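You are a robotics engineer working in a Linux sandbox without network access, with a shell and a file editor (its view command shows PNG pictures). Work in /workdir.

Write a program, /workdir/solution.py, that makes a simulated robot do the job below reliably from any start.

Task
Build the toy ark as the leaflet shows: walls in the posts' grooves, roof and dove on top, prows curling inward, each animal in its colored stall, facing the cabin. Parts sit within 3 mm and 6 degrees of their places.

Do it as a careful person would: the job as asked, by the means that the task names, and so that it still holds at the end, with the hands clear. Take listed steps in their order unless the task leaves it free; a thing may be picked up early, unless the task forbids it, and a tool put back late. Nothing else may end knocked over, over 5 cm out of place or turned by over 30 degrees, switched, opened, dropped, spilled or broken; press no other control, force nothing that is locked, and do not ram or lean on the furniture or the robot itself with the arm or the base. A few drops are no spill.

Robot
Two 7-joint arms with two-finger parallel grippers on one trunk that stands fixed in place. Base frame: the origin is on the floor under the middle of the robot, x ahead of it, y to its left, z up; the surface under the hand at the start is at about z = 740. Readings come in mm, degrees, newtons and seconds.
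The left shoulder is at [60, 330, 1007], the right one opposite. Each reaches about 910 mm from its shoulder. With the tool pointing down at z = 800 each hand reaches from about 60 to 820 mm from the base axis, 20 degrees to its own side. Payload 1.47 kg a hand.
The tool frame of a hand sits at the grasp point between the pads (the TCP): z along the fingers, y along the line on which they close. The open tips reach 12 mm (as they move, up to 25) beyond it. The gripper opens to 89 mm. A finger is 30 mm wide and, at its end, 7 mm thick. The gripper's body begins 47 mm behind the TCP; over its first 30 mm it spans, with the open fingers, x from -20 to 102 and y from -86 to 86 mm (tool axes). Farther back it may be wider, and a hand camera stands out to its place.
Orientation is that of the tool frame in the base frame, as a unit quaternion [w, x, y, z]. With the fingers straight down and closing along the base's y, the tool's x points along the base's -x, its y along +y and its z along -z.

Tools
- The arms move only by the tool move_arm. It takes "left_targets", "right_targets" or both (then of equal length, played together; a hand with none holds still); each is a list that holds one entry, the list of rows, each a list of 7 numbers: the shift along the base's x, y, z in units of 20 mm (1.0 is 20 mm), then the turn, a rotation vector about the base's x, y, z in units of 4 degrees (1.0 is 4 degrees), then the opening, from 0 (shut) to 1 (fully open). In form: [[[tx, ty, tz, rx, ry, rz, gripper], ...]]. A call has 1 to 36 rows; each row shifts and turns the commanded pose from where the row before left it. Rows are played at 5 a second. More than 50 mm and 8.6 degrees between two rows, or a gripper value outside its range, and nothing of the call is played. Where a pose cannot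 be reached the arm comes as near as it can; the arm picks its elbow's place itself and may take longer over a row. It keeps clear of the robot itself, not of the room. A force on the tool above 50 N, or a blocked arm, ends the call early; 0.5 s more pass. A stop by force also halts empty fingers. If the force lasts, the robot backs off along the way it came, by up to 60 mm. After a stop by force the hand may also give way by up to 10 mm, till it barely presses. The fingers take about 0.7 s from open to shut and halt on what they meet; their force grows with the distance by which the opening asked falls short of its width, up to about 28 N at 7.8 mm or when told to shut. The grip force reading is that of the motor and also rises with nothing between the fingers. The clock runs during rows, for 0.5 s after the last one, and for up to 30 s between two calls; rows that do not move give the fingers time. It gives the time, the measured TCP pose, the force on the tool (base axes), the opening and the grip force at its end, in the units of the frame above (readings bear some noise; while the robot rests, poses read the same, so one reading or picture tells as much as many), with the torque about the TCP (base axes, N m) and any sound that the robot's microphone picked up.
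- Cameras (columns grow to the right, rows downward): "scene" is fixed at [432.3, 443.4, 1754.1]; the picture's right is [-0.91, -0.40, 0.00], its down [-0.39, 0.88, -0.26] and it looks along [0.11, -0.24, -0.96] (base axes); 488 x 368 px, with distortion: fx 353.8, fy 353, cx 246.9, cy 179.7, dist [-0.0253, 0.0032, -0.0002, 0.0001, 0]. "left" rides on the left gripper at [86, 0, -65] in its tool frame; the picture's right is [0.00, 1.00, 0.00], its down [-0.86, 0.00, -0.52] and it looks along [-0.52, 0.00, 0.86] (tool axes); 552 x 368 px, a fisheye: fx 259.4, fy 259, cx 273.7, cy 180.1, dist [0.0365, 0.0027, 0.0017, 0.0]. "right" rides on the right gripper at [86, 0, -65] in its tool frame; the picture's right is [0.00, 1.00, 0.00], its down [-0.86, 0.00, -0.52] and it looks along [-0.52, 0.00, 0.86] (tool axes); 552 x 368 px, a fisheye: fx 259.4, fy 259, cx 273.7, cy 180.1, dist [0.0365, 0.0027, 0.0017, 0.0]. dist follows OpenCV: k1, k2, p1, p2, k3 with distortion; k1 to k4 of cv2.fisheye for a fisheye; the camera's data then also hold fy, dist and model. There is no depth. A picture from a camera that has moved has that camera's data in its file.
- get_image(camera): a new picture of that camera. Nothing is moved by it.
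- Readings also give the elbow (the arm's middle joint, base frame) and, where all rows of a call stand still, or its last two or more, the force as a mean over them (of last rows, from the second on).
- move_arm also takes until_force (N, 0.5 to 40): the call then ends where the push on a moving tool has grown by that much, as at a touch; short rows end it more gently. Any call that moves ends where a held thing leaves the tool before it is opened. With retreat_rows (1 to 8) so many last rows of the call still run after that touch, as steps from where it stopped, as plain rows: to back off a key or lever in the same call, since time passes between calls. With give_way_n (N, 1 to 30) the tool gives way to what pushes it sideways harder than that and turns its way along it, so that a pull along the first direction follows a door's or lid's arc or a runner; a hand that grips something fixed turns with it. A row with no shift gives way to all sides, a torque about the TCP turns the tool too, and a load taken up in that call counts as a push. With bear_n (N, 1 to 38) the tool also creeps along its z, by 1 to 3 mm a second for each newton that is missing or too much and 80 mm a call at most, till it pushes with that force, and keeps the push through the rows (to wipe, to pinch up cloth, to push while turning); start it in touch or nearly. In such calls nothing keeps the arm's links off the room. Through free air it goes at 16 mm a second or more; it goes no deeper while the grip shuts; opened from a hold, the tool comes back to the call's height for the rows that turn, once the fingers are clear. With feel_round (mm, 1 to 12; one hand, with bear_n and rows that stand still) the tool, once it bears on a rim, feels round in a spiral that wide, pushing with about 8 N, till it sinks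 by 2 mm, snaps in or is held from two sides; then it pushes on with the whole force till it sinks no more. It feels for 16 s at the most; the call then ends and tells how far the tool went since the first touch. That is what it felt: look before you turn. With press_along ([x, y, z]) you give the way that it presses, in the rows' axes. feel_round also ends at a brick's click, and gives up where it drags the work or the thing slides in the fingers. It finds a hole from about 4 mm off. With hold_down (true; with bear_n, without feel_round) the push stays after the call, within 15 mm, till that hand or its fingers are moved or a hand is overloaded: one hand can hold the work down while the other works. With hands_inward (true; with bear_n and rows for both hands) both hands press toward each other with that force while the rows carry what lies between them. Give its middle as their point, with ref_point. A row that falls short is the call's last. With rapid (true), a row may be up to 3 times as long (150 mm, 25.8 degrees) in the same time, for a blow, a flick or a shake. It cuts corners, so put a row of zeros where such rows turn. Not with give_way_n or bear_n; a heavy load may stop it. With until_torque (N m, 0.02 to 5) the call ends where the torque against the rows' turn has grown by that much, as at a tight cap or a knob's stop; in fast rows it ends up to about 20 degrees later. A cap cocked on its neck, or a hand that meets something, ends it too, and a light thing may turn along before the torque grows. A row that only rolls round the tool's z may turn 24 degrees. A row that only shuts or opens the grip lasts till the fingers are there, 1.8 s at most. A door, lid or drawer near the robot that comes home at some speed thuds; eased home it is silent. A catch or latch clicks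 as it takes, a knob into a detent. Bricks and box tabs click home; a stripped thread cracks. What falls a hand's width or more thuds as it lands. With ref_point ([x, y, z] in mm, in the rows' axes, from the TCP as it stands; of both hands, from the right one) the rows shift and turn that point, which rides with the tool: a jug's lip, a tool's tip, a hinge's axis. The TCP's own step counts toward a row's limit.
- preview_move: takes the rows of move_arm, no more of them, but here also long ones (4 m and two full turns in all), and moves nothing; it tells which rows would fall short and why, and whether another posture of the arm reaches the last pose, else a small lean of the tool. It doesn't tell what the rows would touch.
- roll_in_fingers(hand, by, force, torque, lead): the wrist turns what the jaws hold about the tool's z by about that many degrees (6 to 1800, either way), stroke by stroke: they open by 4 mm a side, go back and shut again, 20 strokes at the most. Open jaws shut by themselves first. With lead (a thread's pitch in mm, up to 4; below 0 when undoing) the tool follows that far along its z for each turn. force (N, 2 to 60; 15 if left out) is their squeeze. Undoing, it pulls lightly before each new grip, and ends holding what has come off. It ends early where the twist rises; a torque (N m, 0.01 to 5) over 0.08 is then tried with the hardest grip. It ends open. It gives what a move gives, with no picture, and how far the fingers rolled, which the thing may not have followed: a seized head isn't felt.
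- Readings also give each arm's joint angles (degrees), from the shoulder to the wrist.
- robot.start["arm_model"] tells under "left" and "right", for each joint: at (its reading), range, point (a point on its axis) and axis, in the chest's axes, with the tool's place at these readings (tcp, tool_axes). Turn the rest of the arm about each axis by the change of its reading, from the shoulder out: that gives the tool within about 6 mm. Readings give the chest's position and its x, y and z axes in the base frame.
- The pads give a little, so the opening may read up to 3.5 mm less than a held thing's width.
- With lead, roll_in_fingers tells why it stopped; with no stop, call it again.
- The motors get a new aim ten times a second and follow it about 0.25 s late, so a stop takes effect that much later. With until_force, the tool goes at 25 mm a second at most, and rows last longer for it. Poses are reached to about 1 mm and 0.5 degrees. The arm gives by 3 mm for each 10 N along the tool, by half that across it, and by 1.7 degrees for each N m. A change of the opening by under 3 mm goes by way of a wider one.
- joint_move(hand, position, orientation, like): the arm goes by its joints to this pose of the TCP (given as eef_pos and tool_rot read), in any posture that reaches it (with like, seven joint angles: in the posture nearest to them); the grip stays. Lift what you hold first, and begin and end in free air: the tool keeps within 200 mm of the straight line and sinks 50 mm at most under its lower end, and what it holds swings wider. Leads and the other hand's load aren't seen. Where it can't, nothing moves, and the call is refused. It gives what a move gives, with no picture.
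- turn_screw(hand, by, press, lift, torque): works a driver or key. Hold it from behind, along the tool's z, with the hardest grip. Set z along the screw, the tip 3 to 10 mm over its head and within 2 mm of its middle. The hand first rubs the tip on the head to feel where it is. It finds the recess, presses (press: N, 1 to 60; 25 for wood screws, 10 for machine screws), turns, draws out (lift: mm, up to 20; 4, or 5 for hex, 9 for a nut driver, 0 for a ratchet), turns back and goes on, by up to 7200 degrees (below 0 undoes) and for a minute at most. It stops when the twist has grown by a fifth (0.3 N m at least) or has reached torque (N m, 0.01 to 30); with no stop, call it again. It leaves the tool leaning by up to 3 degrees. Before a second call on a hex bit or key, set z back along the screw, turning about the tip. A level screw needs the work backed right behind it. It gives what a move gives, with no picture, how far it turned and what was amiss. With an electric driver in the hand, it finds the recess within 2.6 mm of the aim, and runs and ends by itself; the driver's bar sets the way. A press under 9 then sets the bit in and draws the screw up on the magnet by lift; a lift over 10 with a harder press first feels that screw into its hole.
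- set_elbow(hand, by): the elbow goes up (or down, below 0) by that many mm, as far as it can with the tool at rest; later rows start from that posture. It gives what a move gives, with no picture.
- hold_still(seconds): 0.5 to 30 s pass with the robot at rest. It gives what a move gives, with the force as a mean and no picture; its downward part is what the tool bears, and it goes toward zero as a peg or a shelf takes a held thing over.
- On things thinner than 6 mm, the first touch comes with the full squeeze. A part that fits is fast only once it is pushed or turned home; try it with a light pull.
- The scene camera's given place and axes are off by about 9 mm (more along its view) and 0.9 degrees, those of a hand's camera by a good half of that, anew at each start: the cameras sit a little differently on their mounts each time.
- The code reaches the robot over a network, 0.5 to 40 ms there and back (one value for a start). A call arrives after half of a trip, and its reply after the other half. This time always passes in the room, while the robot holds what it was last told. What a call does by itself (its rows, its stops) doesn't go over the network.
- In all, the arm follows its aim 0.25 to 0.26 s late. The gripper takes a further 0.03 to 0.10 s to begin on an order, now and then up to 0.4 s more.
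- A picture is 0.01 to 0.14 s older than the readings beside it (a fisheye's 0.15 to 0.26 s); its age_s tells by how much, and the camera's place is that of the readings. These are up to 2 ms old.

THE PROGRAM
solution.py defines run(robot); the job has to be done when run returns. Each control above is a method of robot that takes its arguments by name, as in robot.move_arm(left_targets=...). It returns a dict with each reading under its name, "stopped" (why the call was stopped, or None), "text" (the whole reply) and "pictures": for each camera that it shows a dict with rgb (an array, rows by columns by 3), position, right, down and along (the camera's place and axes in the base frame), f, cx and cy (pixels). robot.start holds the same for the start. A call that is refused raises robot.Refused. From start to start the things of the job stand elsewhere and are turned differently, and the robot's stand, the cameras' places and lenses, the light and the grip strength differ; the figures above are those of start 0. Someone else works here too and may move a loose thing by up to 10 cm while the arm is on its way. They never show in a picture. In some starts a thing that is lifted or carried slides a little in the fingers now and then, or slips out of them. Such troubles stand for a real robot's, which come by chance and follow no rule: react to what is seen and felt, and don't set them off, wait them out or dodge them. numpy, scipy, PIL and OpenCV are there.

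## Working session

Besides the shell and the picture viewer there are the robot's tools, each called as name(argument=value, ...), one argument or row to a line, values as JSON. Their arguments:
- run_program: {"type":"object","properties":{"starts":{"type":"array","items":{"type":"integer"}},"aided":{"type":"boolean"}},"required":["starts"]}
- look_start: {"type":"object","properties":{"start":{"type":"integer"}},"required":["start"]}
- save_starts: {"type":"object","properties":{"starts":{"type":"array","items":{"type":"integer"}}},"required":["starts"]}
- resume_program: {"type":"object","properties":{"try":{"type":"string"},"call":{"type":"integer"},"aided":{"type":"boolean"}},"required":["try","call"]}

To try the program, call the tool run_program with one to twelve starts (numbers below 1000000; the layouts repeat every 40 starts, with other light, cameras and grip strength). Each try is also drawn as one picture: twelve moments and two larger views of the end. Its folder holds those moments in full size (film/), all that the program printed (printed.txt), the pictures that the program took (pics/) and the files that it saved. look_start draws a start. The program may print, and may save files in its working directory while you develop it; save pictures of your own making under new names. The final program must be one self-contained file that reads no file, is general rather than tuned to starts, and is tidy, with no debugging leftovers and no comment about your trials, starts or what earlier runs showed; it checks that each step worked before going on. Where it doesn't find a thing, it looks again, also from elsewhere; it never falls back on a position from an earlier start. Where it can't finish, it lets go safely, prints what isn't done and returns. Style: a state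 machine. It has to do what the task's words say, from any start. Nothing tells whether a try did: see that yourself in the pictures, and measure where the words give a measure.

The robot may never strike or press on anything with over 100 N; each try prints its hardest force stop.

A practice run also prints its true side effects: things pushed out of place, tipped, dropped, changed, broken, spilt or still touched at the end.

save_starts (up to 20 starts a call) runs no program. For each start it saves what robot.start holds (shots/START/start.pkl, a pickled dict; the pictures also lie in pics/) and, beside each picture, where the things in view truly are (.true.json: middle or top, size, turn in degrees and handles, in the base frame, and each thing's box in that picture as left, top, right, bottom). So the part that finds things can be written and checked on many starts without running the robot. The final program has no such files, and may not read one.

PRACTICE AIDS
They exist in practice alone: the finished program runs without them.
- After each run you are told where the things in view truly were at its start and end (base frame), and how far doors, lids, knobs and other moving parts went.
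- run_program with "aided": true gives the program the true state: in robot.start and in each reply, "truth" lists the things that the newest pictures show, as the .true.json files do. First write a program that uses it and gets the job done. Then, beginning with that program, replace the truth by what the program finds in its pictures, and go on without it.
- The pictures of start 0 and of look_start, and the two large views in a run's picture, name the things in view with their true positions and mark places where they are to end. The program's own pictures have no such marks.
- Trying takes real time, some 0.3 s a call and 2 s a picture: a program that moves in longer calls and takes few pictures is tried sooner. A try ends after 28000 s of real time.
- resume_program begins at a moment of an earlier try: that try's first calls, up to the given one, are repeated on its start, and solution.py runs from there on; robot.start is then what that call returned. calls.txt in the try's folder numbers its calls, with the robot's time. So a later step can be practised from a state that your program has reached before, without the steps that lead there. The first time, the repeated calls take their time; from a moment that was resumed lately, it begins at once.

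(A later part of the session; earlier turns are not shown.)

resume_program(
  try="027_start67",
  call=921,
  aided=true,
)

```text
start 67: the program crashed; ended at 1801 s after 0 calls; force stops 0; side effects: none; picture: runs/028_start67/film.png
truly, at the start (base frame, mm): ark hull middle [688.0, 2.0, 767.0], turned -86.0 degrees; grooved post middle [572.0, 282.0, 783.0], turned -93.0 degrees; grooved post middle [444.0, 227.0, 783.0], turned 7.0 degrees; grooved post middle [439.0, 348.0, 783.0], turned -12.0 degrees; grooved post middle [527.0, 367.0, 783.0], turned 61.0 degrees; door wall middle [675.0, 296.0, 782.0], turned 0.0 degrees; window wall middle [675.0, 372.0, 782.0], turned 0.0 degrees; end wall middle [675.0, 334.0, 782.0], turned 0.0 degrees; end wall middle [675.0, 258.0, 782.0], turned 0.0 degrees; ark roof middle [762.0, -305.0, 765.0], turned 19.0 degrees; curled prow middle [487.0, -349.0, 781.0], turned -90.0 degrees; curled prow middle [603.0, -349.0, 781.0], turned -90.0 degrees; wooden dove middle [635.0, -248.0, 765.0], turned 161.0 degrees; wooden sheep middle [446.0, 4.0, 759.0], turned -68.0 degrees; wooden sheep middle [433.0, -216.0, 759.0], turned 77.0 degrees; wooden giraffe middle [518.0, 317.0, 780.0], turned 15.0 degrees
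truly, at the end (base frame, mm): ark hull middle [688.0, 2.0, 767.0], turned -87.0 degrees; grooved post middle [649.0, 54.0, 823.0], turned 93.0 degrees; grooved post middle [656.0, -55.0, 823.0], turned -176.0 degrees; grooved post middle [727.0, -51.0, 823.0], turned -87.0 degrees; grooved post middle [721.0, 59.0, 823.0], turned 4.0 degrees; door wall middle [653.0, -1.0, 830.0], turned -87.0 degrees; window wall middle [724.0, 4.0, 830.0], turned -86.0 degrees; end wall middle [686.0, 56.0, 830.0], turned 4.0 degrees; end wall middle [692.0, -52.0, 830.0], turned 4.0 degrees; ark roof middle [720.0, -343.0, 765.0], turned 19.0 degrees; curled prow middle [700.0, -184.0, 815.0], turned -86.0 degrees; curled prow middle [524.0, -437.0, 747.0], turned -61.0 degrees; wooden dove middle [717.0, -239.0, 746.0], turned 158.0 degrees; wooden sheep middle [701.0, 144.0, 810.0], turned -86.0 degrees; wooden sheep middle [659.0, 143.0, 806.0], turned -87.0 degrees; wooden giraffe middle [704.0, 98.0, 827.0], turned -86.0 degrees
Traceback (most recent call last):
  File "solution.py", line 2159, in run
    fn = max((f for f in os.listdir(folder) if f.startswith(f's{call:04d}_{DEV.get("state","")}')), key=lambda f: os.path.getmtime(folder + '/' + f))
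ValueError: max() iterable argument is empty
```

```bash
cd /workdir && wc -l src/*.py && cat /tmp/cfg.py && cat dev/hook.py && cat tools/build.py
```

```text
   257 src/a_geometry.py
   136 src/b_models.py
   427 src/c_vision.py
   323 src/d_scene.py
   180 src/e_arm.py
   300 src/f_plan.py
   372 src/g_build.py
  1995 total
DEV['until']=lambda b,n: _CLOCK[0]>900
_A=tuple(STALLS)
DEV['starts']={0:dict(only=('post',),drop=('post',)),2:dict(only=('post',*WALLS),slide=('post',*WALLS)),
 6:dict(only=('post',*WALLS),drop=WALLS),8:dict(only=('post','end wall'),drop=('end wall',),slide=('post',)),
 24:dict(only=_A,drop=_A,along=(0,.6)),36:dict(only=_A,drop=_A,along=(.7,1)),1:dict(only=('sheep','lion','prow'),drop=('sheep','prow')),
 5:dict(only=('prow','giraffe'),drop=('prow','giraffe')),25:dict(only=(*_A,'prow'),slide=(*_A,'prow')),
 31:dict(only=('post','prow'),drop=('post',),along=(.7,1),slide=('prow',)),39:dict(only=('dove','roof','post'),slide=('roof','dove')),22:dict(only=('dove','roof','post'))}

# ================================================================== dev hook
import os, pickle, time, sys, traceback
np.set_printoptions(precision=2, suppress=True, linewidth=200)
_LOG = open('log.txt', 'w', buffering=1)
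_CLOCK = [0, 0]
def log(*a): print(f'[{_CLOCK[1]} {_CLOCK[0]:.0f}]', *a, file=_LOG)
def desc(t):
    T = t.pose
    return f"{t.name} lost" if T is None else f"{t.name} {T[:3,3].round(1)} yaw {heading(T[:3,0]):.1f} up {T[:3,2]}"
def dpose(A, B):
    D = inverse(A) @ B; return np.r_[D[:3, 3], twist(np.eye(4), D)]
NAMES = {'ark hull': 'hull', 'grooved post': 'post', 'ark roof': 'roof', 'curled prow': 'prow'}
def truedev(t):
    c = [x for x in _B[0].robot.truth or [] if NAMES.get(x['name'], x['name'].replace('wooden ', '')) == t.name]
    if not c or t.pose is None: return ''
    x = min(c, key=lambda x: length(x['centre'] - t.middle)); d = x['centre'] - t.middle
    return f"TRUE {d.round(1)} yaw {(x['yaw']-heading(t.pose[:3,0])+180)%360-180:.0f} tilt {x['tilt']}" if length(d) < 120 else ''
class Spy:
    def __init__(s, r): s.r = r; s.start = r.start; s.Refused = r.Refused; s.truth = None
    def __getattr__(s, n):
        f = getattr(s.r, n)
        def g(**k):
            try: o = f(**k)
            except s.Refused as e: log('REFUSED', n, e); raise
            _CLOCK[1] += 1; _CLOCK[0] = o.get('clock', _CLOCK[0])
            if n == 'get_image': s.truth = o.get('truth')
            if o.get('stopped') and not k.get('until_force'): log('STOP', n, o['stopped'])
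            t = o.get('text', '')
            for line in t.splitlines():
                if any(w in line for w in ('sound', 'reach', 'short', 'left the', 'slip')): log('TEXT', n, line[:200])
            return o
        return g
_note = Arm.note
def note(self, reply): _note(self, reply); self.force = np.array(reply[self.side + '_force'])
Arm.note = note
_look = Arm.look
def look(self):
    v = _look(self); v.call = _CLOCK[1]; v.side = self.side; v.width = self.width
    pickle.dump(dict(rgb=cv2.imencode('.png', v.rgb)[1], f=v.focal, c=v.centre, lens=v.lens, tool=v.tool, w=self.width, side=self.side, state=_STATE[0], truth=self.robot.truth, snap=snapshot(_B[0])), open(f'v{v.call:04d}.pkl', 'wb'))
    return v
Arm.look = look
_STATE, _B = [''], [None]
def _ref(b, x): return None if x is None else ('arm', b.arms.index(x)) if isinstance(x, Arm) else ('thing', b.scene.things.index(x))
def setev(c, e):
    c.evidence = e; cl = (np.indices((64, 64, 64)).reshape(3, -1) * 4 + 1.5 > 248).any(0); c.burnt_out = (e[TABLE].astype('f4') * (e[WHITE].astype('f4') + e[TABLE]) * cl).clip(0, 1)
def _place(b, p): return p and (p.offset, _ref(b, p.anchor), p.depth, p.cost)
def snapshot(b):
    S, m = b.scene, b.move
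    return dict(things=[(t.offset, _ref(b, t.anchor), t.job and JOBS.index(t.job), t.play, t.last_seen, t.model.name) for t in S.things], table=S.table,
                arms=[(a.aim, a.opening, a.camera.mount, a.pose, a.width) for a in b.arms], move=m and (m.cost, _ref(b, m.thing), _ref(b, m.arm), tuple(m.grasp), _place(b, m.place), m.pull),
                origin=_place(b, b.origin), moves={JOBS.index(j): n for j, n in b.moves.items()}, sought=[_ref(b, t) for t in b.sought],
                plain={k: v for k, v in vars(b).items() if isinstance(v, (int, float, str))})
def restore(b, s):
    S = b.scene
    get = lambda r: None if r is None else (b.arms if r[0] == 'arm' else S.things)[r[1]]
    place = lambda p: p and Place(p[0], get(p[1]), p[2], p[3])
    for t, (o, a, j, play, last, mn) in zip(S.things, s['things']):
        t.offset, t.anchor, t.job, t.play, t.last_seen, t.model = o, get(a), None if j is None else JOBS[j], play, last, MODELS[mn]
    S.table = s['table']
    for a, (aim, op, mount, pose, w) in zip(b.arms, s['arms']): a.aim, a.opening, a.camera.mount, a.pose, a.width = aim, op, mount, pose, w
    m = s['move']; b.move = m and Move(m[0], get(m[1]), get(m[2]), Grasp(*m[3]), place(m[4]), m[5]); b.origin = place(s['origin'])
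    b.moves = Counter({JOBS[j]: n for j, n in s['moves'].items()}); b.sought = [get(r) for r in s['sought']]; vars(b).update(s['plain'])
_step = Builder.step
def step(self, state):
    name = _STATE[0] = state.__name__; t = time.process_time(); m = self.move
    pickle.dump((name, snapshot(self)), open(f's{_CLOCK[1]:04d}_{name}.pkl', 'wb'))
    if name == 'approach':
        lean = lambda P: round(np.degrees(np.arccos(-(P @ m.grasp.tool)[2, 2].clip(-1, 1))))
        log('=====', m.arm.side, desc(m.thing), f'cost {m.cost:.1f} lean {lean(m.thing.pose)}', 'PULL' if m.place is None else f'{lean(m.place.pose)} -> {m.place.pose[:3,3].round(0)} {"STOP" if m.place.cost else ""} {"" if m.grasp.square else "ROUGH"} up {m.place.pose[2,:3].round(1)}', 'tool', m.grasp.tool[:3, 3].round(0))
    elif name not in ('choose', 'pick', 'transport', 'align', 'insert', 'press', 'release', 'replan'): log('state', name)
    if name == 'release':
        log('  seated at', dpose(m.place.pose, m.thing.pose), 'F', m.arm.force)
    nxt = _step(self, state)
    if nxt == self.recover: log('SETBACK in', name, _TROUBLE[0])
    if name in ('survey', 'search') or not os.path.exists('static.pkl'):
        pickle.dump(dict(ev=[a.camera.evidence for a in self.arms], top=self.scene.tabletop, bare=self.scene.bare, start={k: v for k, v in self.robot.start.items() if k != 'pictures'}), open('static.pkl', 'wb'))
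        log(name, f'cpu {time.process_time()-t:.0f}', 'missing', [x.name for x in self.scene.missing()])
    if name == 'survey':
        for x in self.scene.known(): log('   ', desc(x), f'{getattr(x,"merit",0):.2f}')
        log([dpose(NOMINAL_MOUNT, a.camera.mount) for a in self.arms])
    if name == 'pick' and m.thing.anchor: log('  picked w', m.arm.width, 'of', round(m.grasp.width, 1), 'dev', dpose(m.grasp.tool, inverse(m.thing.offset)))
    if DEV.get('until') and DEV['until'](self, nxt): return None
    return nxt
Builder.step = step
_TROUBLE = ['']
def print(*a, _p=print, **k):
    if 'file' in k: return _p(*a, **k)
    _TROUBLE[0] = ' '.join(map(str, a))
    if sys.exc_info()[0] and not isinstance(sys.exc_info()[1], (Setback, _B[0].robot.Refused)): log('CRASH', traceback.format_exc())
    if _STATE[0] == 'finish': _p(*a, **k)
_judge, _confirm = Scene.judge, Scene.confirm
def judge(self, *a, **k):
    r = _judge(self, *a, **k); self.lastmerit = r[0]; return r
def confirm(self, thing, views, *a, **k):
    p = thing.pose; self.lastmerit = -9; r = _confirm(self, thing, views, *a, **k)
    log('  confirm', _STATE[0], thing.name, r, f'{self.lastmerit:.2f}', dpose(p, thing.pose), truedev(thing)); return r
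Scene.judge, Scene.confirm = judge, confirm
_slippage = slippage
def slippage(part, view):
    r = _slippage(part, view); log('  slippage', r, truedev(part)); return r
def _traced(name):
    f = getattr(Arm, name)
    def g(self, *a, **k):
        r = f(self, *a, **k); b = _B[0]
        if _STATE[0] in ('insert', 'press') and (name == 'rub' or r or len(a) > 1 and a[1] in (1.5, 2, 3)):
            m = b.move; log('     ', name, a[0] if name == 'rub' else r, dpose(shift(m.place.depth * Z) @ m.place.pose, m.thing.pose), self.force)
        return r
    setattr(Arm, name, g)
_traced('rub'); _traced('glide')
def truetilt(t): return f"{truedev(t)} mine tilt {np.degrees(np.arccos(t.pose[2,2].clip(-1,1))):.0f}" if t.pose is not None else ''
_fit = fit_in_hand
def fit_in_hand(part, views, width, square):
    old = part.offset; t = time.process_time(); new = part.offset = _fit(part, views, width, square)
    log('  measured', dpose(old, new), 'vs injected', dpose(_TRUE[0], new) if _TRUE[0] is not None else '', truetilt(part), f'cpu {time.process_time()-t:.1f}'); return new
_examine, _adopt = Scene.examine, Scene.adopt
def examine(self, part, views):
    p = part.pose; _examine(self, part, views)
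    if part.pose is None or not np.allclose(p, part.pose): log('  EXAMINE', desc(part), truetilt(part))
def adopt(self, rated, least):
    miss = self.missing(); r = _adopt(self, rated, least)
    if _STATE[0] == 'search':
        for t in miss:
            if t.pose is not None: log('  FOUND', desc(t), f'{max(m for m, x in rated if x.pose is t.pose):.2f}', t.play == ADRIFT, truetilt(t))
    return r
Scene.examine, Scene.adopt = examine, adopt
_TRUE, _DONE, _RNG = [None], set(), np.random.default_rng(int(time.time()) + os.getpid())
_pick, _transport, _open = Builder.pick, Builder.transport, Scene.open_jobs
def pick(self):
    m = self.move; _TRUE[0] = None
    if m.thing.name in DEV.get('slide', ()) and m.thing not in _DONE and m.grasp.square and not m.place.cost:
        P = Planner(self.scene, self.arms); pad = shift(0, 0, fingertip(m.grasp.width) - 10)
        for _ in range(40):
            tool = shift(_RNG.uniform(2, 14) * Z) @ m.thing.pose @ m.grasp.tool @ pad @ turn(Y, _RNG.uniform(-25, 25) * _RNG.choice([.2, 1])) @ inverse(pad)
            g = m.grasp._replace(tool=inverse(m.thing.pose) @ tool); q = pinch(m.thing.model, g.tool @ pad, True)
            if q and P.fits(m.arm, m.thing, Place(m.thing.pose), g):
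                _DONE.add(m.thing); self.move = m._replace(grasp=g); m.arm.glide(shift(HOVER * Z) @ tool); nxt = _pick(self); self.move = m
                _TRUE[0] = m.thing.offset; m.thing.offset = inverse(m.grasp.tool); log('  INJECT slide', dpose(m.thing.offset, _TRUE[0])); return nxt
    return _pick(self)
def transport(self):
    m = self.move
    if m.thing.name in DEV.get('drop', ()) and m.thing not in _DONE and not m.place.cost:
        _DONE.add(m.thing); a = m.arm; end = m.place.pose @ inverse(m.thing.offset); t = _RNG.uniform(*DEV.get('along', (0, 1)))
        goal = shift((end - a.aim)[:3, 3] * t * [1, 1, 0]) @ a.aim; goal[2, 3] = self.scene.top() + 35 + length(carry(m.thing.offset, m.thing.model.corners)).max()
        goal = a.within_reach(goal @ turn(X, _RNG.choice([-1, 1]) * _RNG.uniform(5, 20)) @ turn(Y, _RNG.uniform(-10, 10)))
        a.glide(a.aloft(a.aim, goal[2, 3])); a.glide(goal); a.grip(60); a.grip(0); log('  INJECT drop at', m.thing.middle.round(), t); raise Setback('dev drop')
    return _transport(self)
Builder.pick, Builder.transport = pick, transport
Scene.open_jobs = lambda s: [j for j in _open(s) if j.name in DEV.get('only', STOCK)]
def run(robot):
    log('ENV', _ENV); spy = Spy(robot); state = 'survey'; DEV.update(DEV.get('starts', {}).get(int(os.getcwd().split('start')[-1]), {}))
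    if DEV.get('resume'):
        folder, call = DEV['resume']; folder = '/workdir/runs/' + folder
        st = pickle.load(open(folder + '/static.pkl', 'rb')); spy.start = {**st['start'], **{k: v for k, v in robot.start.items() if k.startswith(('left_', 'right_'))}}
    b = _B[0] = Builder(spy)
    if DEV.get('resume'):
        fn = max((f for f in os.listdir(folder) if f.startswith(f's{call:04d}_{DEV.get("state","")}')), key=lambda f: os.path.getmtime(folder + '/' + f))
        state, snap = pickle.load(open(folder + '/' + fn, 'rb')); restore(b, snap); _CLOCK[1] = call
        for a, e in zip(b.arms, st['ev']): setev(a.camera, e)
        b.scene.tabletop, b.scene.bare = st['top'], st['bare']
    state = getattr(b, state)
    try:
        if DEV.get('first'): DEV['first'](b)
        while state: state = b.step(state)
        if DEV.get('last'): DEV['last'](b)
    except Exception:
        log(traceback.format_exc()); raise
    log('END', [j.name for j in b.scene.open_jobs()], f'cpu {time.process_time():.0f}', 'MB', __import__('resource').getrusage(0).ru_maxrss // 1000, 'setbacks', b.setbacks)
import sys,glob
src=''.join(open(f).read().rstrip('\n')+'\n\n' for f in sorted(glob.glob('/workdir/src/*.py'))).rstrip('\n')+'\n'
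if sys.argv[1:2]!=['final']:
    src='import os,sys\n_ENV=("numpy" in sys.modules,{k:v for k,v in os.environ.items() if "THREAD" in k})\nos.environ["OMP_NUM_THREADS"]=os.environ["OPENBLAS_NUM_THREADS"]="1"\n'+src+open('/workdir/dev/hook.py').read()+'\nDEV={}\n'+(sys.argv[1] if len(sys.argv)>1 else '')+'\n'
compile(src,'solution.py','exec'); open('/workdir/solution.py','w').write(src); print(len(src.splitlines()),'lines')
```

```bash
cd /workdir && cat src/g_build.py
```

```text
# ------------------------------------------------------------------ the job

SWEEP = [(500, 400, 980, 180, 15), (640, 380, 980, 180, 35), (560, 330, 960, -90, 0), (430, 170, 960, -45, 0),
         (520, 60, 980, 90, 0), (620, 80, 980, 180, 35)]
DECK_VIEWS = [(90, 180, 0, 145), (130, -90, 0, 145), (20, 90, 0, 145), (60, 180, 30, 160)]
SAG = 62.0  # a move by the joints may sink 50 mm below its ends
SEARCHES, MOVES_PER_JOB, LOOKS_PER_MOVE, SETBACKS = 3, 20, 4, 40


class Builder:
    """The state machine: each state acts, checks what came of it and returns the next state."""

    def __init__(self, robot):
        self.robot, self.scene = robot, Scene()
        self.arms = [Arm(robot, side) for side in ("left", "right")]
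        self.move = self.origin = None
        self.views, self.sought, self.moves = [], [], Counter()
        self.searches = self.looks = self.setbacks = self.inspections = 0

    def run(self):
        state = self.survey
        while state:
            state = self.step(state)
        undone = Counter(job.name for job in self.scene.open_jobs())
        print("Not done: " + ", ".join(f"{count} x {name}" for name, count in undone.items()) if undone
              else "The ark is built.")

    def step(self, state):
        """Run one state; whatever goes wrong in it leads to recovery, and too much of that to the end."""
        try:
            return state()
        except Exception as trouble:
            print(f"{state.__name__}: {trouble}")
            self.setbacks += 1
            return None if self.setbacks > SETBACKS + 3 else self.finish if self.setbacks > SETBACKS else self.recover

    # -------------------------------------------------------------- helpers

    def held(self):
        return next((part for part in self.scene.parts if part.anchor in self.arms), None)

    def insist_on_hold(self):
        if self.move.arm.width < 2.5:
            raise Setback(f"the {self.move.thing.name} has left the fingers")

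    def suits(self, place, room=0.0):
        """Whether the held part, as it lies in the fingers, can be taken to the place."""
        _, part, arm, grasp, _, _ = self.move
        return place is self.origin or (
            (place.pose @ inverse(part.offset))[2, 2] < -0.45 and
            Planner(self.scene, self.arms).fits(arm, part, place, grasp._replace(tool=inverse(part.offset)), room))

    def go(self, arm, goal, *then):
        """Take one arm to the goal, above everything, with the other one out of its way."""
        for mover, pose in [(other, other.parking) for other in self.arms if other is not arm] + [(arm, goal)]:
            part = self.held()
            hangs = [-(hand_solid(0).corners @ end[2, :3]).min() for end in (mover.aim, pose)]
            if part and part.anchor is mover:
                hangs.append(length(carry(part.offset, part.model.corners)).max())
            if length((mover.aim - pose)[:3, 3]) > 1 or length(twist(mover.aim, pose)) > 1:
                mover.travel(pose, self.scene.top() + SAG + max(hangs), *(then if mover is arm else ()))

    def tour(self, arm, poses):
        """Pictures from those of the poses that the arm can take."""
        views = []
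        for pose in poses:
            pose = arm.aloft(pose, self.scene.top() + (130 if self.held() else 40))
            if arm.reaches([pose]):
                self.go(arm, pose)
                views.append(arm.look())
        return views

    def sweep(self, arms):
        """Pictures of the whole table, from other places with each search."""
        back, swing = 25 * self.searches, 20 * self.searches
        return [view for arm in arms for view in self.tour(arm, [
            shift(x - back, y * arm.sign, z) @ down((yaw + swing) * arm.sign, lean) for x, y, z, yaw, lean in SWEEP])]

    def circle_round(self, arm, point):
        """Pictures of a spot from all sides."""
        return self.tour(arm, [shift(point[:2], self.scene.table + 170) @ down(yaw * arm.sign, lean) @ shift(out * X)
                               for yaw, lean, out in ((-80, 0, 15), (180, 15, 0), (80, 0, 15), (10, 0, 15))])

    def watch(self, arm, thing):
        """Look from where the arm is, and insist that the thing is still in its place."""
        view = arm.look()
        if not self.scene.confirm(thing, [view]):
            thing.lose()
        self.scene.notice_gaps(view)
        if thing.pose is None:
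            raise Setback(f"the {thing.name} is not seen where it was")
        return view

    # -------------------------------------------------------------- finding things

    def survey(self):
        """Find the hull, adjust both cameras on its deck, and find everything else."""
        scene, hull = self.scene, self.scene.hull
        hull.pose, far = None, self.sweep(self.arms)
        table = np.array([(x, y, scene.table) for x in range(470, 800, 6) for y in range(-330, 330, 6)])
        for arm in self.arms:
            arm.camera.mount = NOMINAL_MOUNT
            shown = [(view, table[view.shows(table, []) & (length(table - view.eye) < 450)])
                     for view in far if view.camera is arm.camera]
            arm.camera.learn_colours(np.vstack([view.colours(view.project(points)[None])[0] for view, points in shown]))
        scene.search([hull], far, DECK, 0.6)
        if hull.pose is None:
            raise Setback("the hull is not seen")
        calibrate(hull, far, (10, 7, 4))
        views = far + [view for arm in self.arms[::-1] for view in self.tour(arm, [
            shift(hull.pose[:2, 3] + (0, side * arm.sign), scene.table + height) @ down(yaw * arm.sign, lean)
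            for side, yaw, lean, height in DECK_VIEWS])]
        if calibrate(hull, views, COARSE) < 0.76 - 0.1 * self.searches:
            raise Setback("the pictures of the hull do not agree")
        scene.table = hull.pose[2, 3]
        scene.search_fixtures(views)
        scene.search_parts(views)
        scene.map_table(views)
        self.views = views
        return self.choose

    def search(self):
        """Look for what is missing: around where it was last seen, then everywhere and around the likeliest spot."""
        scene, part = self.scene, self.held()
        arms = [part.anchor] if part else self.arms
        spots = [thing.last_seen for thing in scene.missing() if thing.last_seen is not None]
        spot = spots[0] if spots and not self.searches else scene.suspect
        self.views = self.views[-20:] + self.sweep(arms) if self.searches or not spots else []
        if spot is not None:
            self.views += self.circle_round(min(arms, key=lambda arm: length(arm.shoulder - spot)), spot)
        self.searches += 1
        scene.search([scene.hull], self.views, DECK, 0.6)
        if scene.hull.pose is not None:
            if scene.missing([scene.leaflet, scene.rack, scene.holder]) and len(self.views) > 3:
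                scene.search_fixtures(self.views)
            scene.search_parts(self.views, CONVINCING + 0.13 * (SEARCHES - self.searches))
        self.sought = scene.missing()
        return self.choose

    def inspect(self):
        """Look the work over from all sides; a part that does not sit right is taken up again."""
        scene = self.scene
        self.inspections += 1
        views = [view for arm in self.arms
                 for view in self.circle_round(arm, scene.hull.middle + 110 * arm.sign * Y)]
        if not scene.confirm(scene.hull, views):
            scene.hull.lose()
            return self.choose
        before = scene.open_jobs()
        for part in scene.known():
            if part.job and part.name not in ("post", *WALLS):
                scene.examine(part, views)
        scene.settle()
        return self.finish if scene.open_jobs() == before else self.choose

    # -------------------------------------------------------------- moving things

    def choose(self):
        """Decide on the next move: for the first open job, in the leaflet's order, that can be done."""
        scene, planner = self.scene, Planner(self.scene, self.arms)
        if any(thing not in self.sought for thing in scene.missing()):
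            self.sought, self.searches = scene.missing(), 0
        if scene.missing([scene.hull, *scene.parts]) and self.searches < SEARCHES:
            return self.search
        if scene.hull.pose is None:
            return self.finish
        scene.settle()
        if self.held():
            return self.replan
        for job in scene.ready_jobs():
            self.move = planner.next_move(job) if self.moves[job] < MOVES_PER_JOB else None
            if self.move:
                self.moves[job] += 1
                self.move.thing.moves += 1
                self.looks = 0
                return self.approach
        return self.inspect if self.inspections < SEARCHES else self.finish

    def approach(self):
        """Hover above the thing and make sure of its pose."""
        _, thing, arm, grasp, _, pull = self.move
        expected = Place(thing.pose)
        self.go(arm, shift(HOVER * Z) @ thing.pose @ grasp.tool, thing.pose @ grasp.tool)
        arm.grip(grasp.opening)
        self.watch(arm, thing)
        if any(part not in self.sought for part in self.scene.missing()):
            return self.choose
        if not expected.holds(thing, 5, 10):
            return self.choose
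        return self.pick if pull is None else self.drag

    def drag(self):
        """Draw the thing with a fingertip behind an edge, or else on top of it; it is then looked for afresh."""
        _, thing, arm, grasp, _, pull = self.move
        hook = thing.pose @ grasp.tool
        thing.slides += 1
        thing.lose()
        arm.edge(shift(16 * Z) @ hook)
        touched = arm.steer(np.eye(4), hook, 1, 2, 3)
        if arm.pose[2, 3] > hook[2, 3] + (4 if grasp.square else 12):
            raise Setback(f"the finger met something above its hold on the {thing.name}")
        if grasp.square:
            arm.glide(shift(2 * touched * Z) @ arm.aim)
            arm.glide(shift(pull) @ arm.aim, 5, 12)
            arm.glide(shift(-3 * unit(pull)) @ arm.aim)
        else:
            arm.wipe(np.outer(np.linspace(-0.2, 1, 25).clip(0), pull[:2]), 3)
        arm.glide(arm.within_reach(shift(HOVER * Z) @ arm.aim))
        return self.choose

    def pick(self):
        """Go down, shut the fingers, check the width between them, and lift."""
        _, part, arm, grasp, _, _ = self.move
        tool = part.pose @ grasp.tool
        if arm.glide(shift(30 * Z) @ tool, 5, 4) or arm.steer(np.eye(4), tool, 0.7, 5, 4):
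            arm.barred.append(shift(HOVER * Z) @ tool)
            part.lose()
            raise Setback(f"the hand met something on its way down to the {part.name}")
        arm.grip(0)
        if abs(arm.width + 1 - grasp.width) > (2.5 if grasp.square else 8):
            part.lose()
            raise Setback(f"the fingers closed to {arm.width:.0f} mm on the {part.name}, not {grasp.width:.0f}")
        error = inverse(tool) @ arm.pose
        self.origin = Place(part.pose, cost=1.0)
        part.anchor, part.job = arm, None
        part.offset = inverse(grasp.tool @ shift(error[:3, 3] * (X + Z)) @ turn(twist(np.eye(4), error) * Y))
        arm.edge(shift(HOVER * Z) @ arm.aim, 10)
        return self.transport if grasp.square else self.measure

    def measure(self):
        """Show the held part to the other hand's camera, from three sides, to see how it lies in the fingers."""
        _, part, arm, grasp, _, _ = self.move
        other, towards, views = self.arms[arm is self.arms[0]], 80 * arm.sign, []
        shows = [shift(510, 80 * arm.sign, self.scene.top() + 130) @ down(towards + (90 + roll) * arm.sign)
                 for roll in (-45, 0, 45)]
        self.go(arm, shows[0], shows[1])
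        viewpoint = shift(carry(shows[1] @ part.offset, part.model.middle)) @ down(towards + 180, 70, towards)
        viewpoint = viewpoint @ shift(-30, 0, -95 - part.model.radius)
        other.travel(viewpoint @ shift(-70 * Z), self.scene.top() + 70, viewpoint)
        other.glide(viewpoint)
        for show in shows:
            arm.glide(show)
            arm.rest()
            views.append(other.look())
            views[-1].tool = inverse(arm.pose) @ other.pose
        other.glide(viewpoint @ shift(-70 * Z))
        self.insist_on_hold()
        part.offset = fit_in_hand(part, views, arm.width, grasp.square)
        return self.replan

    def transport(self):
        """Carry the part to a point above its place."""
        _, part, arm, _, place, _ = self.move
        tool = place.pose @ inverse(part.offset)
        self.looks += 1
        self.go(arm, shift(place.rise * Z) @ tool, tool)
        return self.align

    def align(self):
        """Above the place: see where it is now, and whether the part has slid in the fingers."""
        _, part, arm, _, place, _ = self.move
        view = self.watch(arm, place.anchor) if place.anchor in self.scene.parts + [self.scene.hull] else arm.look()
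        self.insist_on_hold()
        if self.looks == 1 and self.move.grasp.square and part.name not in WALLS and slippage(part, view):
            return self.measure
        return self.insert if self.suits(place) else self.replan

    def replan(self):
        """With a part in the hand: go on to its place if that still can be done, or else set it down."""
        _, part, _, _, place, _ = self.move
        if self.looks >= LOOKS_PER_MOVE or not self.suits(place):
            stops = sorted(Planner(self.scene, self.arms).stops(part, lying=True), key=lambda stop: (
                stop.cost + 10 * (stop.pose[2, 2] < 0.9)))
            place = next((stop for stop in stops if self.suits(stop, 1.5)), self.origin)
            self.move, self.looks = self.move._replace(place=place), 1
        return self.transport

    def sunk(self):
        """How far the held part's foot is below the rim of its place."""
        _, part, _, _, place, _ = self.move
        self.insist_on_hold()
        return place.pose[2, 3] + place.depth - part.pose[2, 3]

    def insert(self):
        """Lower the part; where it meets the rim, feel for the opening."""
        _, part, arm, _, place, _ = self.move
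        rim, wall = shift(place.depth * Z) @ place.pose, part.name in WALLS
        for attempt in range(8 if wall else min(self.looks, 2)):
            miss = 0.3 * np.sqrt(attempt * self.looks) * turn(Z, 137.5 * attempt + 90 * self.looks)[:3, 0]
            touched = any(arm.steer(part.offset, shift(miss + height * Z) @ rim, gain)
                          for height, gain in ((12, 1), (5, 1), (2.5, 0.5))[bool(attempt):])
            touched = touched or arm.glide(shift(-7 * Z) @ arm.aim, 1.5, 2.5)
            if not place.depth and touched and (self.sunk() > -2 or self.looks > 2):
                return self.release
            if self.sunk() < -0.9 - 0.6 * self.looks:
                break
            for radius in () if wall or not place.depth else (1.0, 1.6, 2.2):
                if self.sunk() < 2.5:
                    arm.rub(radius, 2.5)
            if self.sunk() > 2.5:
                return self.press
            arm.glide(shift(6 * Z) @ arm.aim)
        return self.withdraw

    def press(self):
        """Take the part down till it bears, ease it on if that is short of its seat, and check the depth."""
        _, part, arm, _, place, _ = self.move
        for radius in (0.6, 1.2, 0):
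            bears = (arm.glide(shift(min(self.sunk() - place.depth - 2, -2) * Z) @ arm.aim, 3, 2.5) or
                     arm.glide(shift(-6 * Z) @ arm.aim, 2, 2.5))
            short = place.depth - self.sunk()
            if short < 1.3:
                break
            if radius:
                arm.rub(radius, 5)
        leeway = 1 + 0.6 * self.looks
        seated = bears and -1 - leeway < short < (18 if part.name in WALLS and place.depth > 18 else leeway)
        return self.release if seated else self.withdraw

    def withdraw(self):
        """Lift a part that did not go in, to measure it and try again."""
        _, part, arm, _, place, _ = self.move
        arm.glide(shift((place.rise - place.depth + self.sunk()) * Z) @ arm.aim)
        if self.looks >= LOOKS_PER_MOVE:
            raise Setback(f"the {part.name} does not go into its place")
        return self.measure

    def release(self):
        """Let go, rise, and see that the part stays in its place."""
        _, part, arm, grasp, place, _ = self.move
        part.attach(None)
        part.pose, part.play = place.pose, IN_SLOT if place.anchor else ON_LEVEL
        arm.grip(grasp.opening)
        arm.edge(arm.within_reach(shift(HOVER * Z) @ arm.aim))
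        self.watch(arm, part)
        if part.name == "post" and place.anchor and arm.aim[2, 2] > -0.85:
            self.scene.confirm(part, self.circle_round(arm, part.middle))
        return self.choose

    # -------------------------------------------------------------- trouble, and the end

    def recover(self):
        """See what the hands hold, and back them away."""
        for arm in self.arms:
            arm.rest()
            arm.aim, part = arm.pose, self.held()
            if part and part.anchor is arm and arm.width < 2.5:
                part.lose()
            if not arm.opening and not (self.held() and part.anchor is arm):
                arm.grip(arm.width + 2 * GAP)
            if arm.pose[2, 3] < self.scene.top() + 30:
                arm.glide(arm.within_reach(shift(HOVER * Z) @ arm.aim), 5, 15)
        if self.views:
            return self.choose
        self.searches += 1
        return self.survey if self.searches < SEARCHES else self.finish

    def finish(self):
        """Put back what is still held, and take both hands clear."""
        part = self.held()
        if part:
            arm, tool = part.anchor, self.origin.pose @ inverse(part.offset)
            self.go(arm, shift(HOVER * Z) @ tool, tool)
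            arm.glide(shift(-2 * Z) @ tool, 3, 3)
            part.attach(None)
            arm.grip(arm.width + 2 * GAP)
        self.go(self.arms[0], self.arms[0].parking)


def run(robot):
    Builder(robot).run()
```

```bash
cd /workdir && cat src/f_plan.py
```

```text
# ------------------------------------------------------------------ plans

LEANS = (0, 12, -12, 24, -24, 36, -36, 45, -45, 54, -54)
GAP = 4.0
DETOUR = 5.0
CLEARINGS = 4
SLIDE = 70.0
HANDY_DEPTH, HANDY_REACH = 705.0, 762.0


class Grasp(NamedTuple):
    """The tool's pose in a thing's frame, the width between the pads, the opening on the way in, and its flaws."""
    tool: np.ndarray
    width: float
    opening: int
    cost: float = 0.0
    square: bool = True


class Move(NamedTuple):
    """An arm takes a thing to a place by a grasp or, with a pull, draws it that way with a fingertip."""
    cost: float
    thing: Thing
    arm: Arm
    grasp: Grasp
    place: Place = None
    pull: np.ndarray = None


def pinch(model, pad, square):
    """The grasp that results when pads, 10 mm from their ends at this frame, close on the model."""
    points = carry(inverse(pad), model.cloud)
    beside = np.maximum(np.abs(points[:, 0]) - 15, np.abs(points[:, 2] + 6) - 16)
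    between = points[beside < 0]
    if len(between) < 6:
        return None
    low, high = between[:, 1].min(), between[:, 1].max()
    opening = round(high - low + (2 if square else 3.5) * GAP)
    patches = [between[np.abs(between[:, 1] - face) < (0.6 if square else 1.2), ::2] for face in (low, high)]
    centres = np.array([patch.mean(0) for patch in patches])
    lever = length(carry(pad, np.insert(centres.mean(0), 1, 0)) - model.mass_centre)
    cost = length(centres[0] - centres[1]) / 8 + (lever + abs(centres[0, 0])) / 30
    if square:
        cost += (22 / (10 + min(2 * abs(np.linalg.det(np.cov(patch.T, bias=True))) ** 0.25 for patch in patches))) ** 5
    else:
        slope = np.ptp(points[beside < 3, 1]) - (high - low)
        cost += 2 + slope + (10 / (4 + min(length(np.ptp(patch, axis=0)) for patch in patches))) ** 2
    tool = pad @ shift(0, (low + high) / 2, 10 - fingertip(high - low))
    if cost > 6 or opening > FULL_OPENING or \
            hand_solid(opening).distance(carry(inverse(tool), model.cloud), 3).min() < 2.5:
        return None
    return Grasp(tool, high - low, opening, cost, square)


@lru_cache(None)
def grasps(name, up, square):
    """Ways to pinch a part that rests with this direction up: square on its flat sides, or any other way."""
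    model, found = MODELS[name], []
    axis = min((Y, X, Z), key=lambda direction: abs(direction @ up) // 0.4)
    up = unit(up - axis * (axis @ up))
    level = shift(model.mass_centre)
    level[:3, :3] = np.c_[np.cross(axis, up), axis, up]
    for skew, lean in itertools.product(range(0, 180, 30), LEANS):
        frame = level @ turn(Z, skew)
        if square != (np.abs(frame[0 if name == "post" else 1:2, 1]).max() > 0.99):
            continue
        points, tried = carry(inverse(frame), model.cloud), []
        corner = np.abs(turn(Y, lean)[2, :3]) @ (15, 0, 10)
        for along in np.ptp(points[:, 0]) * np.array([0, 0.15, -0.15, 0.3, -0.3]):
            top = points[np.abs(points[:, 0] - along) < 15, 2].max()
            tried += [pinch(model, frame @ shift(along, 0, lowest + corner) @ turn(Y, lean) @ down(0), square)
                      for lowest in np.unique(np.maximum(top - np.array([13, 20, 28, 38]), points[:, 2].min() + 2))]
        tried = sorted(filter(None, tried), key=lambda grasp: grasp.cost)[:10 if square else 4]
        found += [grasp._replace(tool=grasp.tool @ turn(Z, flip)) for grasp in tried for flip in (0, 180)]
    return found


@lru_cache(None)
def repertoire(name, ups, kinds):
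    """The grasps of these kinds for all the directions up, with their tool poses and the corners of their hands."""
    choices = [grasp for up in ups for square in kinds for grasp in grasps(name, up, square)]
    hands = [carry(grasp.tool, hand_solid(grasp.opening).corners) for grasp in choices]
    return choices, np.array([grasp.tool for grasp in choices]), np.array(hands, "f4")


class Planner:
    """Chooses moves for the scene as it stands."""

    def __init__(self, scene, arms):
        self.scene, self.arms, self.rated = scene, arms, {}

    def cloud(self, thing, middle):
        """Points of all other things near the middle."""
        points = np.vstack([carry(other.pose, other.model.cloud) for other in self.scene.known(thing)])
        return points[length((points - middle)[:, :2]) < 220]

    def clearance(self, tool, opening, cloud):
        hand = hand_solid(opening)
        lowest = carry(tool, hand.corners)[:, 2].min()
        points = carry(inverse(tool), cloud[cloud[:, 2] > lowest - 8])
        return min(hand.distance(points, 8).min(initial=8), lowest - self.scene.table + 1)

    def fits(self, arm, thing, place, grasp, room=1.5):
        tool = place.pose @ grasp.tool
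        return (self.clearance(tool, grasp.opening, self.cloud(thing, tool[:3, 3])) > room and
                arm.reaches([shift(0, 0, place.rise) @ tool, tool]))

    def rate(self, part, place, choices, tools, hands):
        """What it costs each arm (rows) to hold the part at the place by each grasp (columns)."""
        pose, key = place.pose, (place.pose.tobytes(), id(choices))
        if key in self.rated:
            return self.rated[key]
        tools = pose @ tools
        lean = np.degrees(np.arccos(-tools[:, 2, 2].clip(-1, 1)))
        spare = np.array([np.minimum(arm.spare(tools), arm.spare(shift(place.rise * Z) @ tools)) for arm in self.arms])
        usable = (spare > 0) & (lean < max(LEANS) + 3) & (np.abs(tools[:, 2, 1]) < 0.45)
        room = (hands @ pose[2, :3].astype("f4")).min(1) + pose[2, 3] - self.scene.table + 1
        if place.anchor or not place.cost:
            cloud = self.cloud(part, pose[:3, 3])
            for index in np.flatnonzero(usable.any(0) & (room > 1.5)):
                room[index] = self.clearance(tools[index], choices[index].opening, cloud)
        costs = (lean / 30) ** 2 + (np.maximum(30 - spare, 0) / 30) ** 2 + (np.maximum(8 - room, 0) / 4) ** 2
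        return self.rated.setdefault(key, np.where(usable & (room > 1.5), costs, np.inf).astype("f4"))

    def stops(self, part, reserved=(), lying=False):
        """Places where the part can wait: free slots, and roomy spots on the table."""
        scene, model = self.scene, part.model
        stops = [Place(inverse(stand.pose) @ pose, stand, SLOT_DEPTH, 1.0)
                 for stand, pose in scene.slots(part.name, lying) if not scene.clashes(Thing(part.name, pose), part)]
        rests = [] if part.name in WALLS else model.rests[:1]
        if lying:
            rests = [rest for rest in model.rests if rest[2, 2] > 0.9 or abs(rest[2, 1]) > 0.9 or
                     part.name in ("post", "roof", *WALLS)]
        for rest in rests:
            radius, wobble = length(carry(rest, model.corners)[:, :2]).max() + 10, (11 / model.tipping(rest)) ** 2
            stops += [Place(flat(*spot, scene.table, yaw) @ rest, cost=wobble + (max(45 - room, 0) / 25) ** 2)
                      for spot, room in scene.free_spots(part, radius, reserved)[:6 if lying else 16]
                      for yaw in range(0, 360, 30)]
        return stops

    def route(self, part, seats, stops, kinds=(True,)):
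        """The first move on the cheapest way, by any of the stops, to one of the seats; with no seats, to a stop."""
        places = [Place(part.pose), *seats, *stops]
        ups = sorted({tuple(place.pose[2, :3].round(1) + 0.0) for place in places})
        choices, tools, hands = repertoire(part.name, tuple(ups), kinds)
        if not choices:
            return None
        costs = np.array([self.rate(part, place, choices, tools, hands) for place in places])
        flaws, rough = np.array([(grasp.cost, not grasp.square) for grasp in choices], "f4").T
        tolls = np.array([flaws + place.cost + DETOUR * (bool(place.cost) + rough * bool(place.anchor))
                          for place in places], "f4")[:, None]
        goals = np.array([bool(place.cost) != bool(seats) for place in places]) & (np.arange(len(places)) > 0)
        for _ in range(80):
            left = np.where(goals, 0, np.inf).astype("f4")
            for _ in range(4 if stops else 1):
                onward = costs + tolls + left[:, None, None]
                left = np.minimum(left, (costs + onward.min(0)).min((1, 2)))
            if np.isinf(left[0]):
                return None
            here, holds, totals = 0, [], costs + onward.min(0)
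            while not goals[here]:
                way = np.unravel_index(totals[here].argmin(), totals[here].shape)
                holds += [(here, *way), (here := onward[:, way[0], way[1]].argmin(), *way)]
            failed = next((hold for hold in holds
                           if not self.fits(self.arms[hold[1]], part, places[hold[0]], choices[hold[2]])), None)
            if failed is None:
                place, arm, grasp = holds[1]
                return Move(left[0], part, self.arms[arm], choices[grasp], places[place])
            place, arm, grasp = failed
            nearby = length(tools[:, :3, 3] - tools[grasp, :3, 3]) < 8
            costs[place, arm, nearby & (dot(tools[:, :3, 0], tools[grasp, :3, 0]) > 0.999)] = np.inf
        return None

    def relay(self, part, seats, reserved=()):
        """A move by way of a stop, with a square grasp if that will do; a fallen part may be turned over by stages."""
        return (self.route(part, seats, self.stops(part, reserved)) or
                self.route(part, seats, self.stops(part, reserved, part.pose[2, 2] < 0.9), (True, False)))

    def bring(self, parts, seats):
        """The best move that takes one of the parts to one of the seats, or on its way there."""
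        move = cheapest(self.route(part, seats, []) for part in parts)
        if move and move.cost < 2 * DETOUR:
            return move
        return cheapest([move, *(self.relay(part, seats) for part in parts)])

    def clear(self, things, reserved=()):
        """A move that sets one of the things aside."""
        moves = (self.relay(thing, [], reserved) for thing in things if thing.moves < CLEARINGS)
        return next(filter(None, moves), None)

    def nearest_arm(self, point):
        return min(self.arms, key=lambda arm: length(arm.shoulder - point))

    def draw(self, thing, hooks, pull, goal):
        """Pull a thing by one of the hooks; if loose parts are in its way to the goal, set one aside first."""
        scene, arm, moves = self.scene, self.nearest_arm((thing.pose @ hooks[0].tool)[:3, 3]), []
        for hook in hooks:
            tools = [shift(step) @ thing.pose @ hook.tool for step in (0 * Z, pull, HOVER * Z)]
            if arm.reaches(tools):
                cloud = self.cloud(thing, tools[0][:3, 3])
                room = min(self.clearance(tool, hook.opening, cloud) for tool in tools[:2])
                moves.append(Move(hook.cost + (DETOUR if room < 2 else 0), thing, arm, hook, pull=pull))
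        move = cheapest(moves)
        if move:
            swept = [Thing(thing.name, pose) for pose in (shift(pull / 2) @ thing.pose, goal)]
            near = [part for part in scene.loose(thing) if min(separation(part, other) for other in swept) < 8]
            if move.cost >= DETOUR:
                near += scene.neighbours(thing, (thing.pose @ move.grasp.tool)[:3, 3])[:1]
            reserved = np.vstack([carry(other.pose, other.model.cloud) for other in swept])
            return self.clear(near, reserved) or (move if move.cost < DETOUR else None)
        return None

    def draw_hull(self, margin=0):
        """If some seats are hard to reach, draw the hull's farther end in with a fingertip in an outer stall."""
        hull, rack = self.scene.hull, self.scene.rack
        shoulder = self.nearest_arm((hull if rack.pose is None else rack).middle).shoulder
        facing = turn(Z, 0 if hull.pose[0, 1] > 0 else 180)
        axis = (hull.pose @ facing)[:3, 0]
        end, slant = np.copysign(STALLS["lion"][0], axis[0]), abs(axis[0]) * STALLS["lion"][0]
        cabin = carry(hull.pose, [(55, 0, 0), (-55, 0, 0), (0, 43, 0), (0, -43, 0)])
        excess = max(hull.pose[0, 3] + slant - HANDY_DEPTH, length((cabin - shoulder)[:, :2]).max() - HANDY_REACH)
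        if excess < -margin:
            return None
        way = np.clip(max(excess + slant, 1.7 * slant), 15, 40)
        stall = facing @ shift(end, -STALL_ROW, DECK - STALL_DEPTH + 2)
        hooks = [Grasp(stall @ down(0, lean, 90) @ shift(0, -21, 1 - fingertip(35)) @ turn(Z, flip), 0, 35, lean / 15)
                 for lean in (14, 24, 34) for flip in (0, 180)]
        goal = shift(-0.4 * way * X) @ hull.pose @ turn(Z, np.copysign(way / 4.3, end))
        return self.draw(hull, hooks, -(way + 4) * X, goal)

    def draw_roof(self, roof):
        """Hook the shut fingers behind the nearer end of the ridge, to turn it and draw it in."""
        along, across = (self.nearest_arm(roof.middle).shoulder - roof.middle) @ roof.pose[:3, :2]
        facing = flat(0, 0, 0, 0 if across < 0 else 180)
        spots = (40, 22, 15), (40, 22, 30), (40, 22, 42), (56, 22, 44), (56, 28, 55), (56, 34, 63)
        hooks = [Grasp(facing @ shift(-end * np.sign(along * across), behind, 38) @ down(-90, lean, 90) @
                       shift(15.5, 0, -fingertip(0)), 0, 0, lean / 15) for end, behind, lean in spots]
        pull = -55 * (roof.pose @ facing)[:3, 1]
        return self.draw(roof, hooks, pull, shift(pull / 2) @ roof.pose)

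    def draw_part(self, part):
        """Bear down on a fallen part with the shut fingers, and slide it into the open."""
        scene, model, middle = self.scene, part.model, carry(part.pose, part.model.mass_centre)
        points, cloud = carry(part.pose, model.cloud), self.cloud(part, middle)
        tops = carry(part.pose, model.skin[model.skin[:, 1] @ part.pose[2, :3] > 0.7, 0])
        tips = np.c_[oblong(0, 0, 31, 15), [fingertip(0)] * 4]
        arm, cells, room = self.nearest_arm(middle), Layer.cells(), scene.room(part).clip(0, 90)
        ends = np.flatnonzero((abs(length(cells - middle[:2]) - SLIDE) < 1.5) & (room > 30))
        for end in ends[np.argsort(cells[ends, 0] / 4 - room[ends])][::2]:
            pull, hooks = np.r_[cells[end] - middle[:2], 0], []
            gaps = [scene.gap(points + share * pull, part) for share in np.linspace(0, 1, 9)]
            if min(gaps) < min(gaps[0], 1) - 1.5:
                continue
            for lead, lean, yaw, towards in itertools.product((5, 14, 24), (0, 20, 35, 50), range(0, 360, 45), (
                    heading(-pull), heading(middle - arm.shoulder))):
                tool, spot = down(yaw + towards, lean, towards), middle + lead * unit(pull)
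                corners = carry(tool, tips)
                lowest = corners[corners[:, 2] < corners[:, 2].min() + 1].mean(0)
                tool[:3, 3] = tops[length((tops - spot)[:, :2]).argmin()] - lowest
                if arm.spare(np.array([tool, shift(HOVER * Z) @ tool])).min() > 5:
                    hooks.append(Grasp(inverse(part.pose) @ tool, 0, 0, lean / 20 + lead / 15, False))
            hooks = (hook for hook in sorted(hooks, key=lambda hook: hook.cost) if all(
                self.clearance(shift(share * pull) @ part.pose @ hook.tool, 0, cloud) > 2.5 for share in (0, 0.5, 1)))
            hooks = list(itertools.islice(hooks, 8))
            if hooks and (move := self.draw(part, hooks, pull, shift(pull) @ part.pose)):
                return move
        return None

    def slide(self, parts):
        """A move that slides one of the parts, if it has fallen on the table."""
        fallen = [part for part in parts if part.pose[2, 2] < 0.9 and not self.scene.aboard(part)]
        return next(filter(None, (self.draw_part(part) for part in fallen if part.slides < CLEARINGS)), None)

    def make_room(self, parts):
        """A move that takes one of the neighbours of the parts well away from them."""
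        for part in parts:
            move = self.clear(self.scene.neighbours(part, part.middle), np.c_[circle(*part.middle[:2], 80), [0] * 12])
            if move:
                return move
        return None

    def next_move(self, job):
        """What to do next for the job: make the hull and the parts easy to reach, then bring a part to its seat."""
        scene, hull = self.scene, self.scene.hull
        parts = [part for part in scene.loose() if part.name == job.name]
        aboard = [part for part in scene.loose() if scene.aboard(part)]
        behind = [part for part in scene.loose() if part.name not in (*WALLS, "roof") and
                  part.middle[0] > hull.middle[0] and abs(part.middle[1] - hull.middle[1]) < 260]
        begun, upright = any(part.job for part in scene.parts), any(part.pose[2, 2] > 0.9 for part in parts)
        tucked = [part for part in scene.loose() if separation(part, hull) < 2]
        move = (self.clear(aboard) or self.make_room(aboard) or self.slide(tucked) or
                (None if begun else self.draw_hull()) or self.clear(behind) or self.bring(parts, scene.seats(job)))
        if not move and upright:
            move = self.draw_roof(*parts) if job.name == "roof" else self.draw_hull(20 if job.name in WALLS else 0)
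        return move or self.slide(parts) or self.make_room(parts)


def cheapest(moves):
    return min(filter(None, moves), key=lambda move: move.cost, default=None)
```

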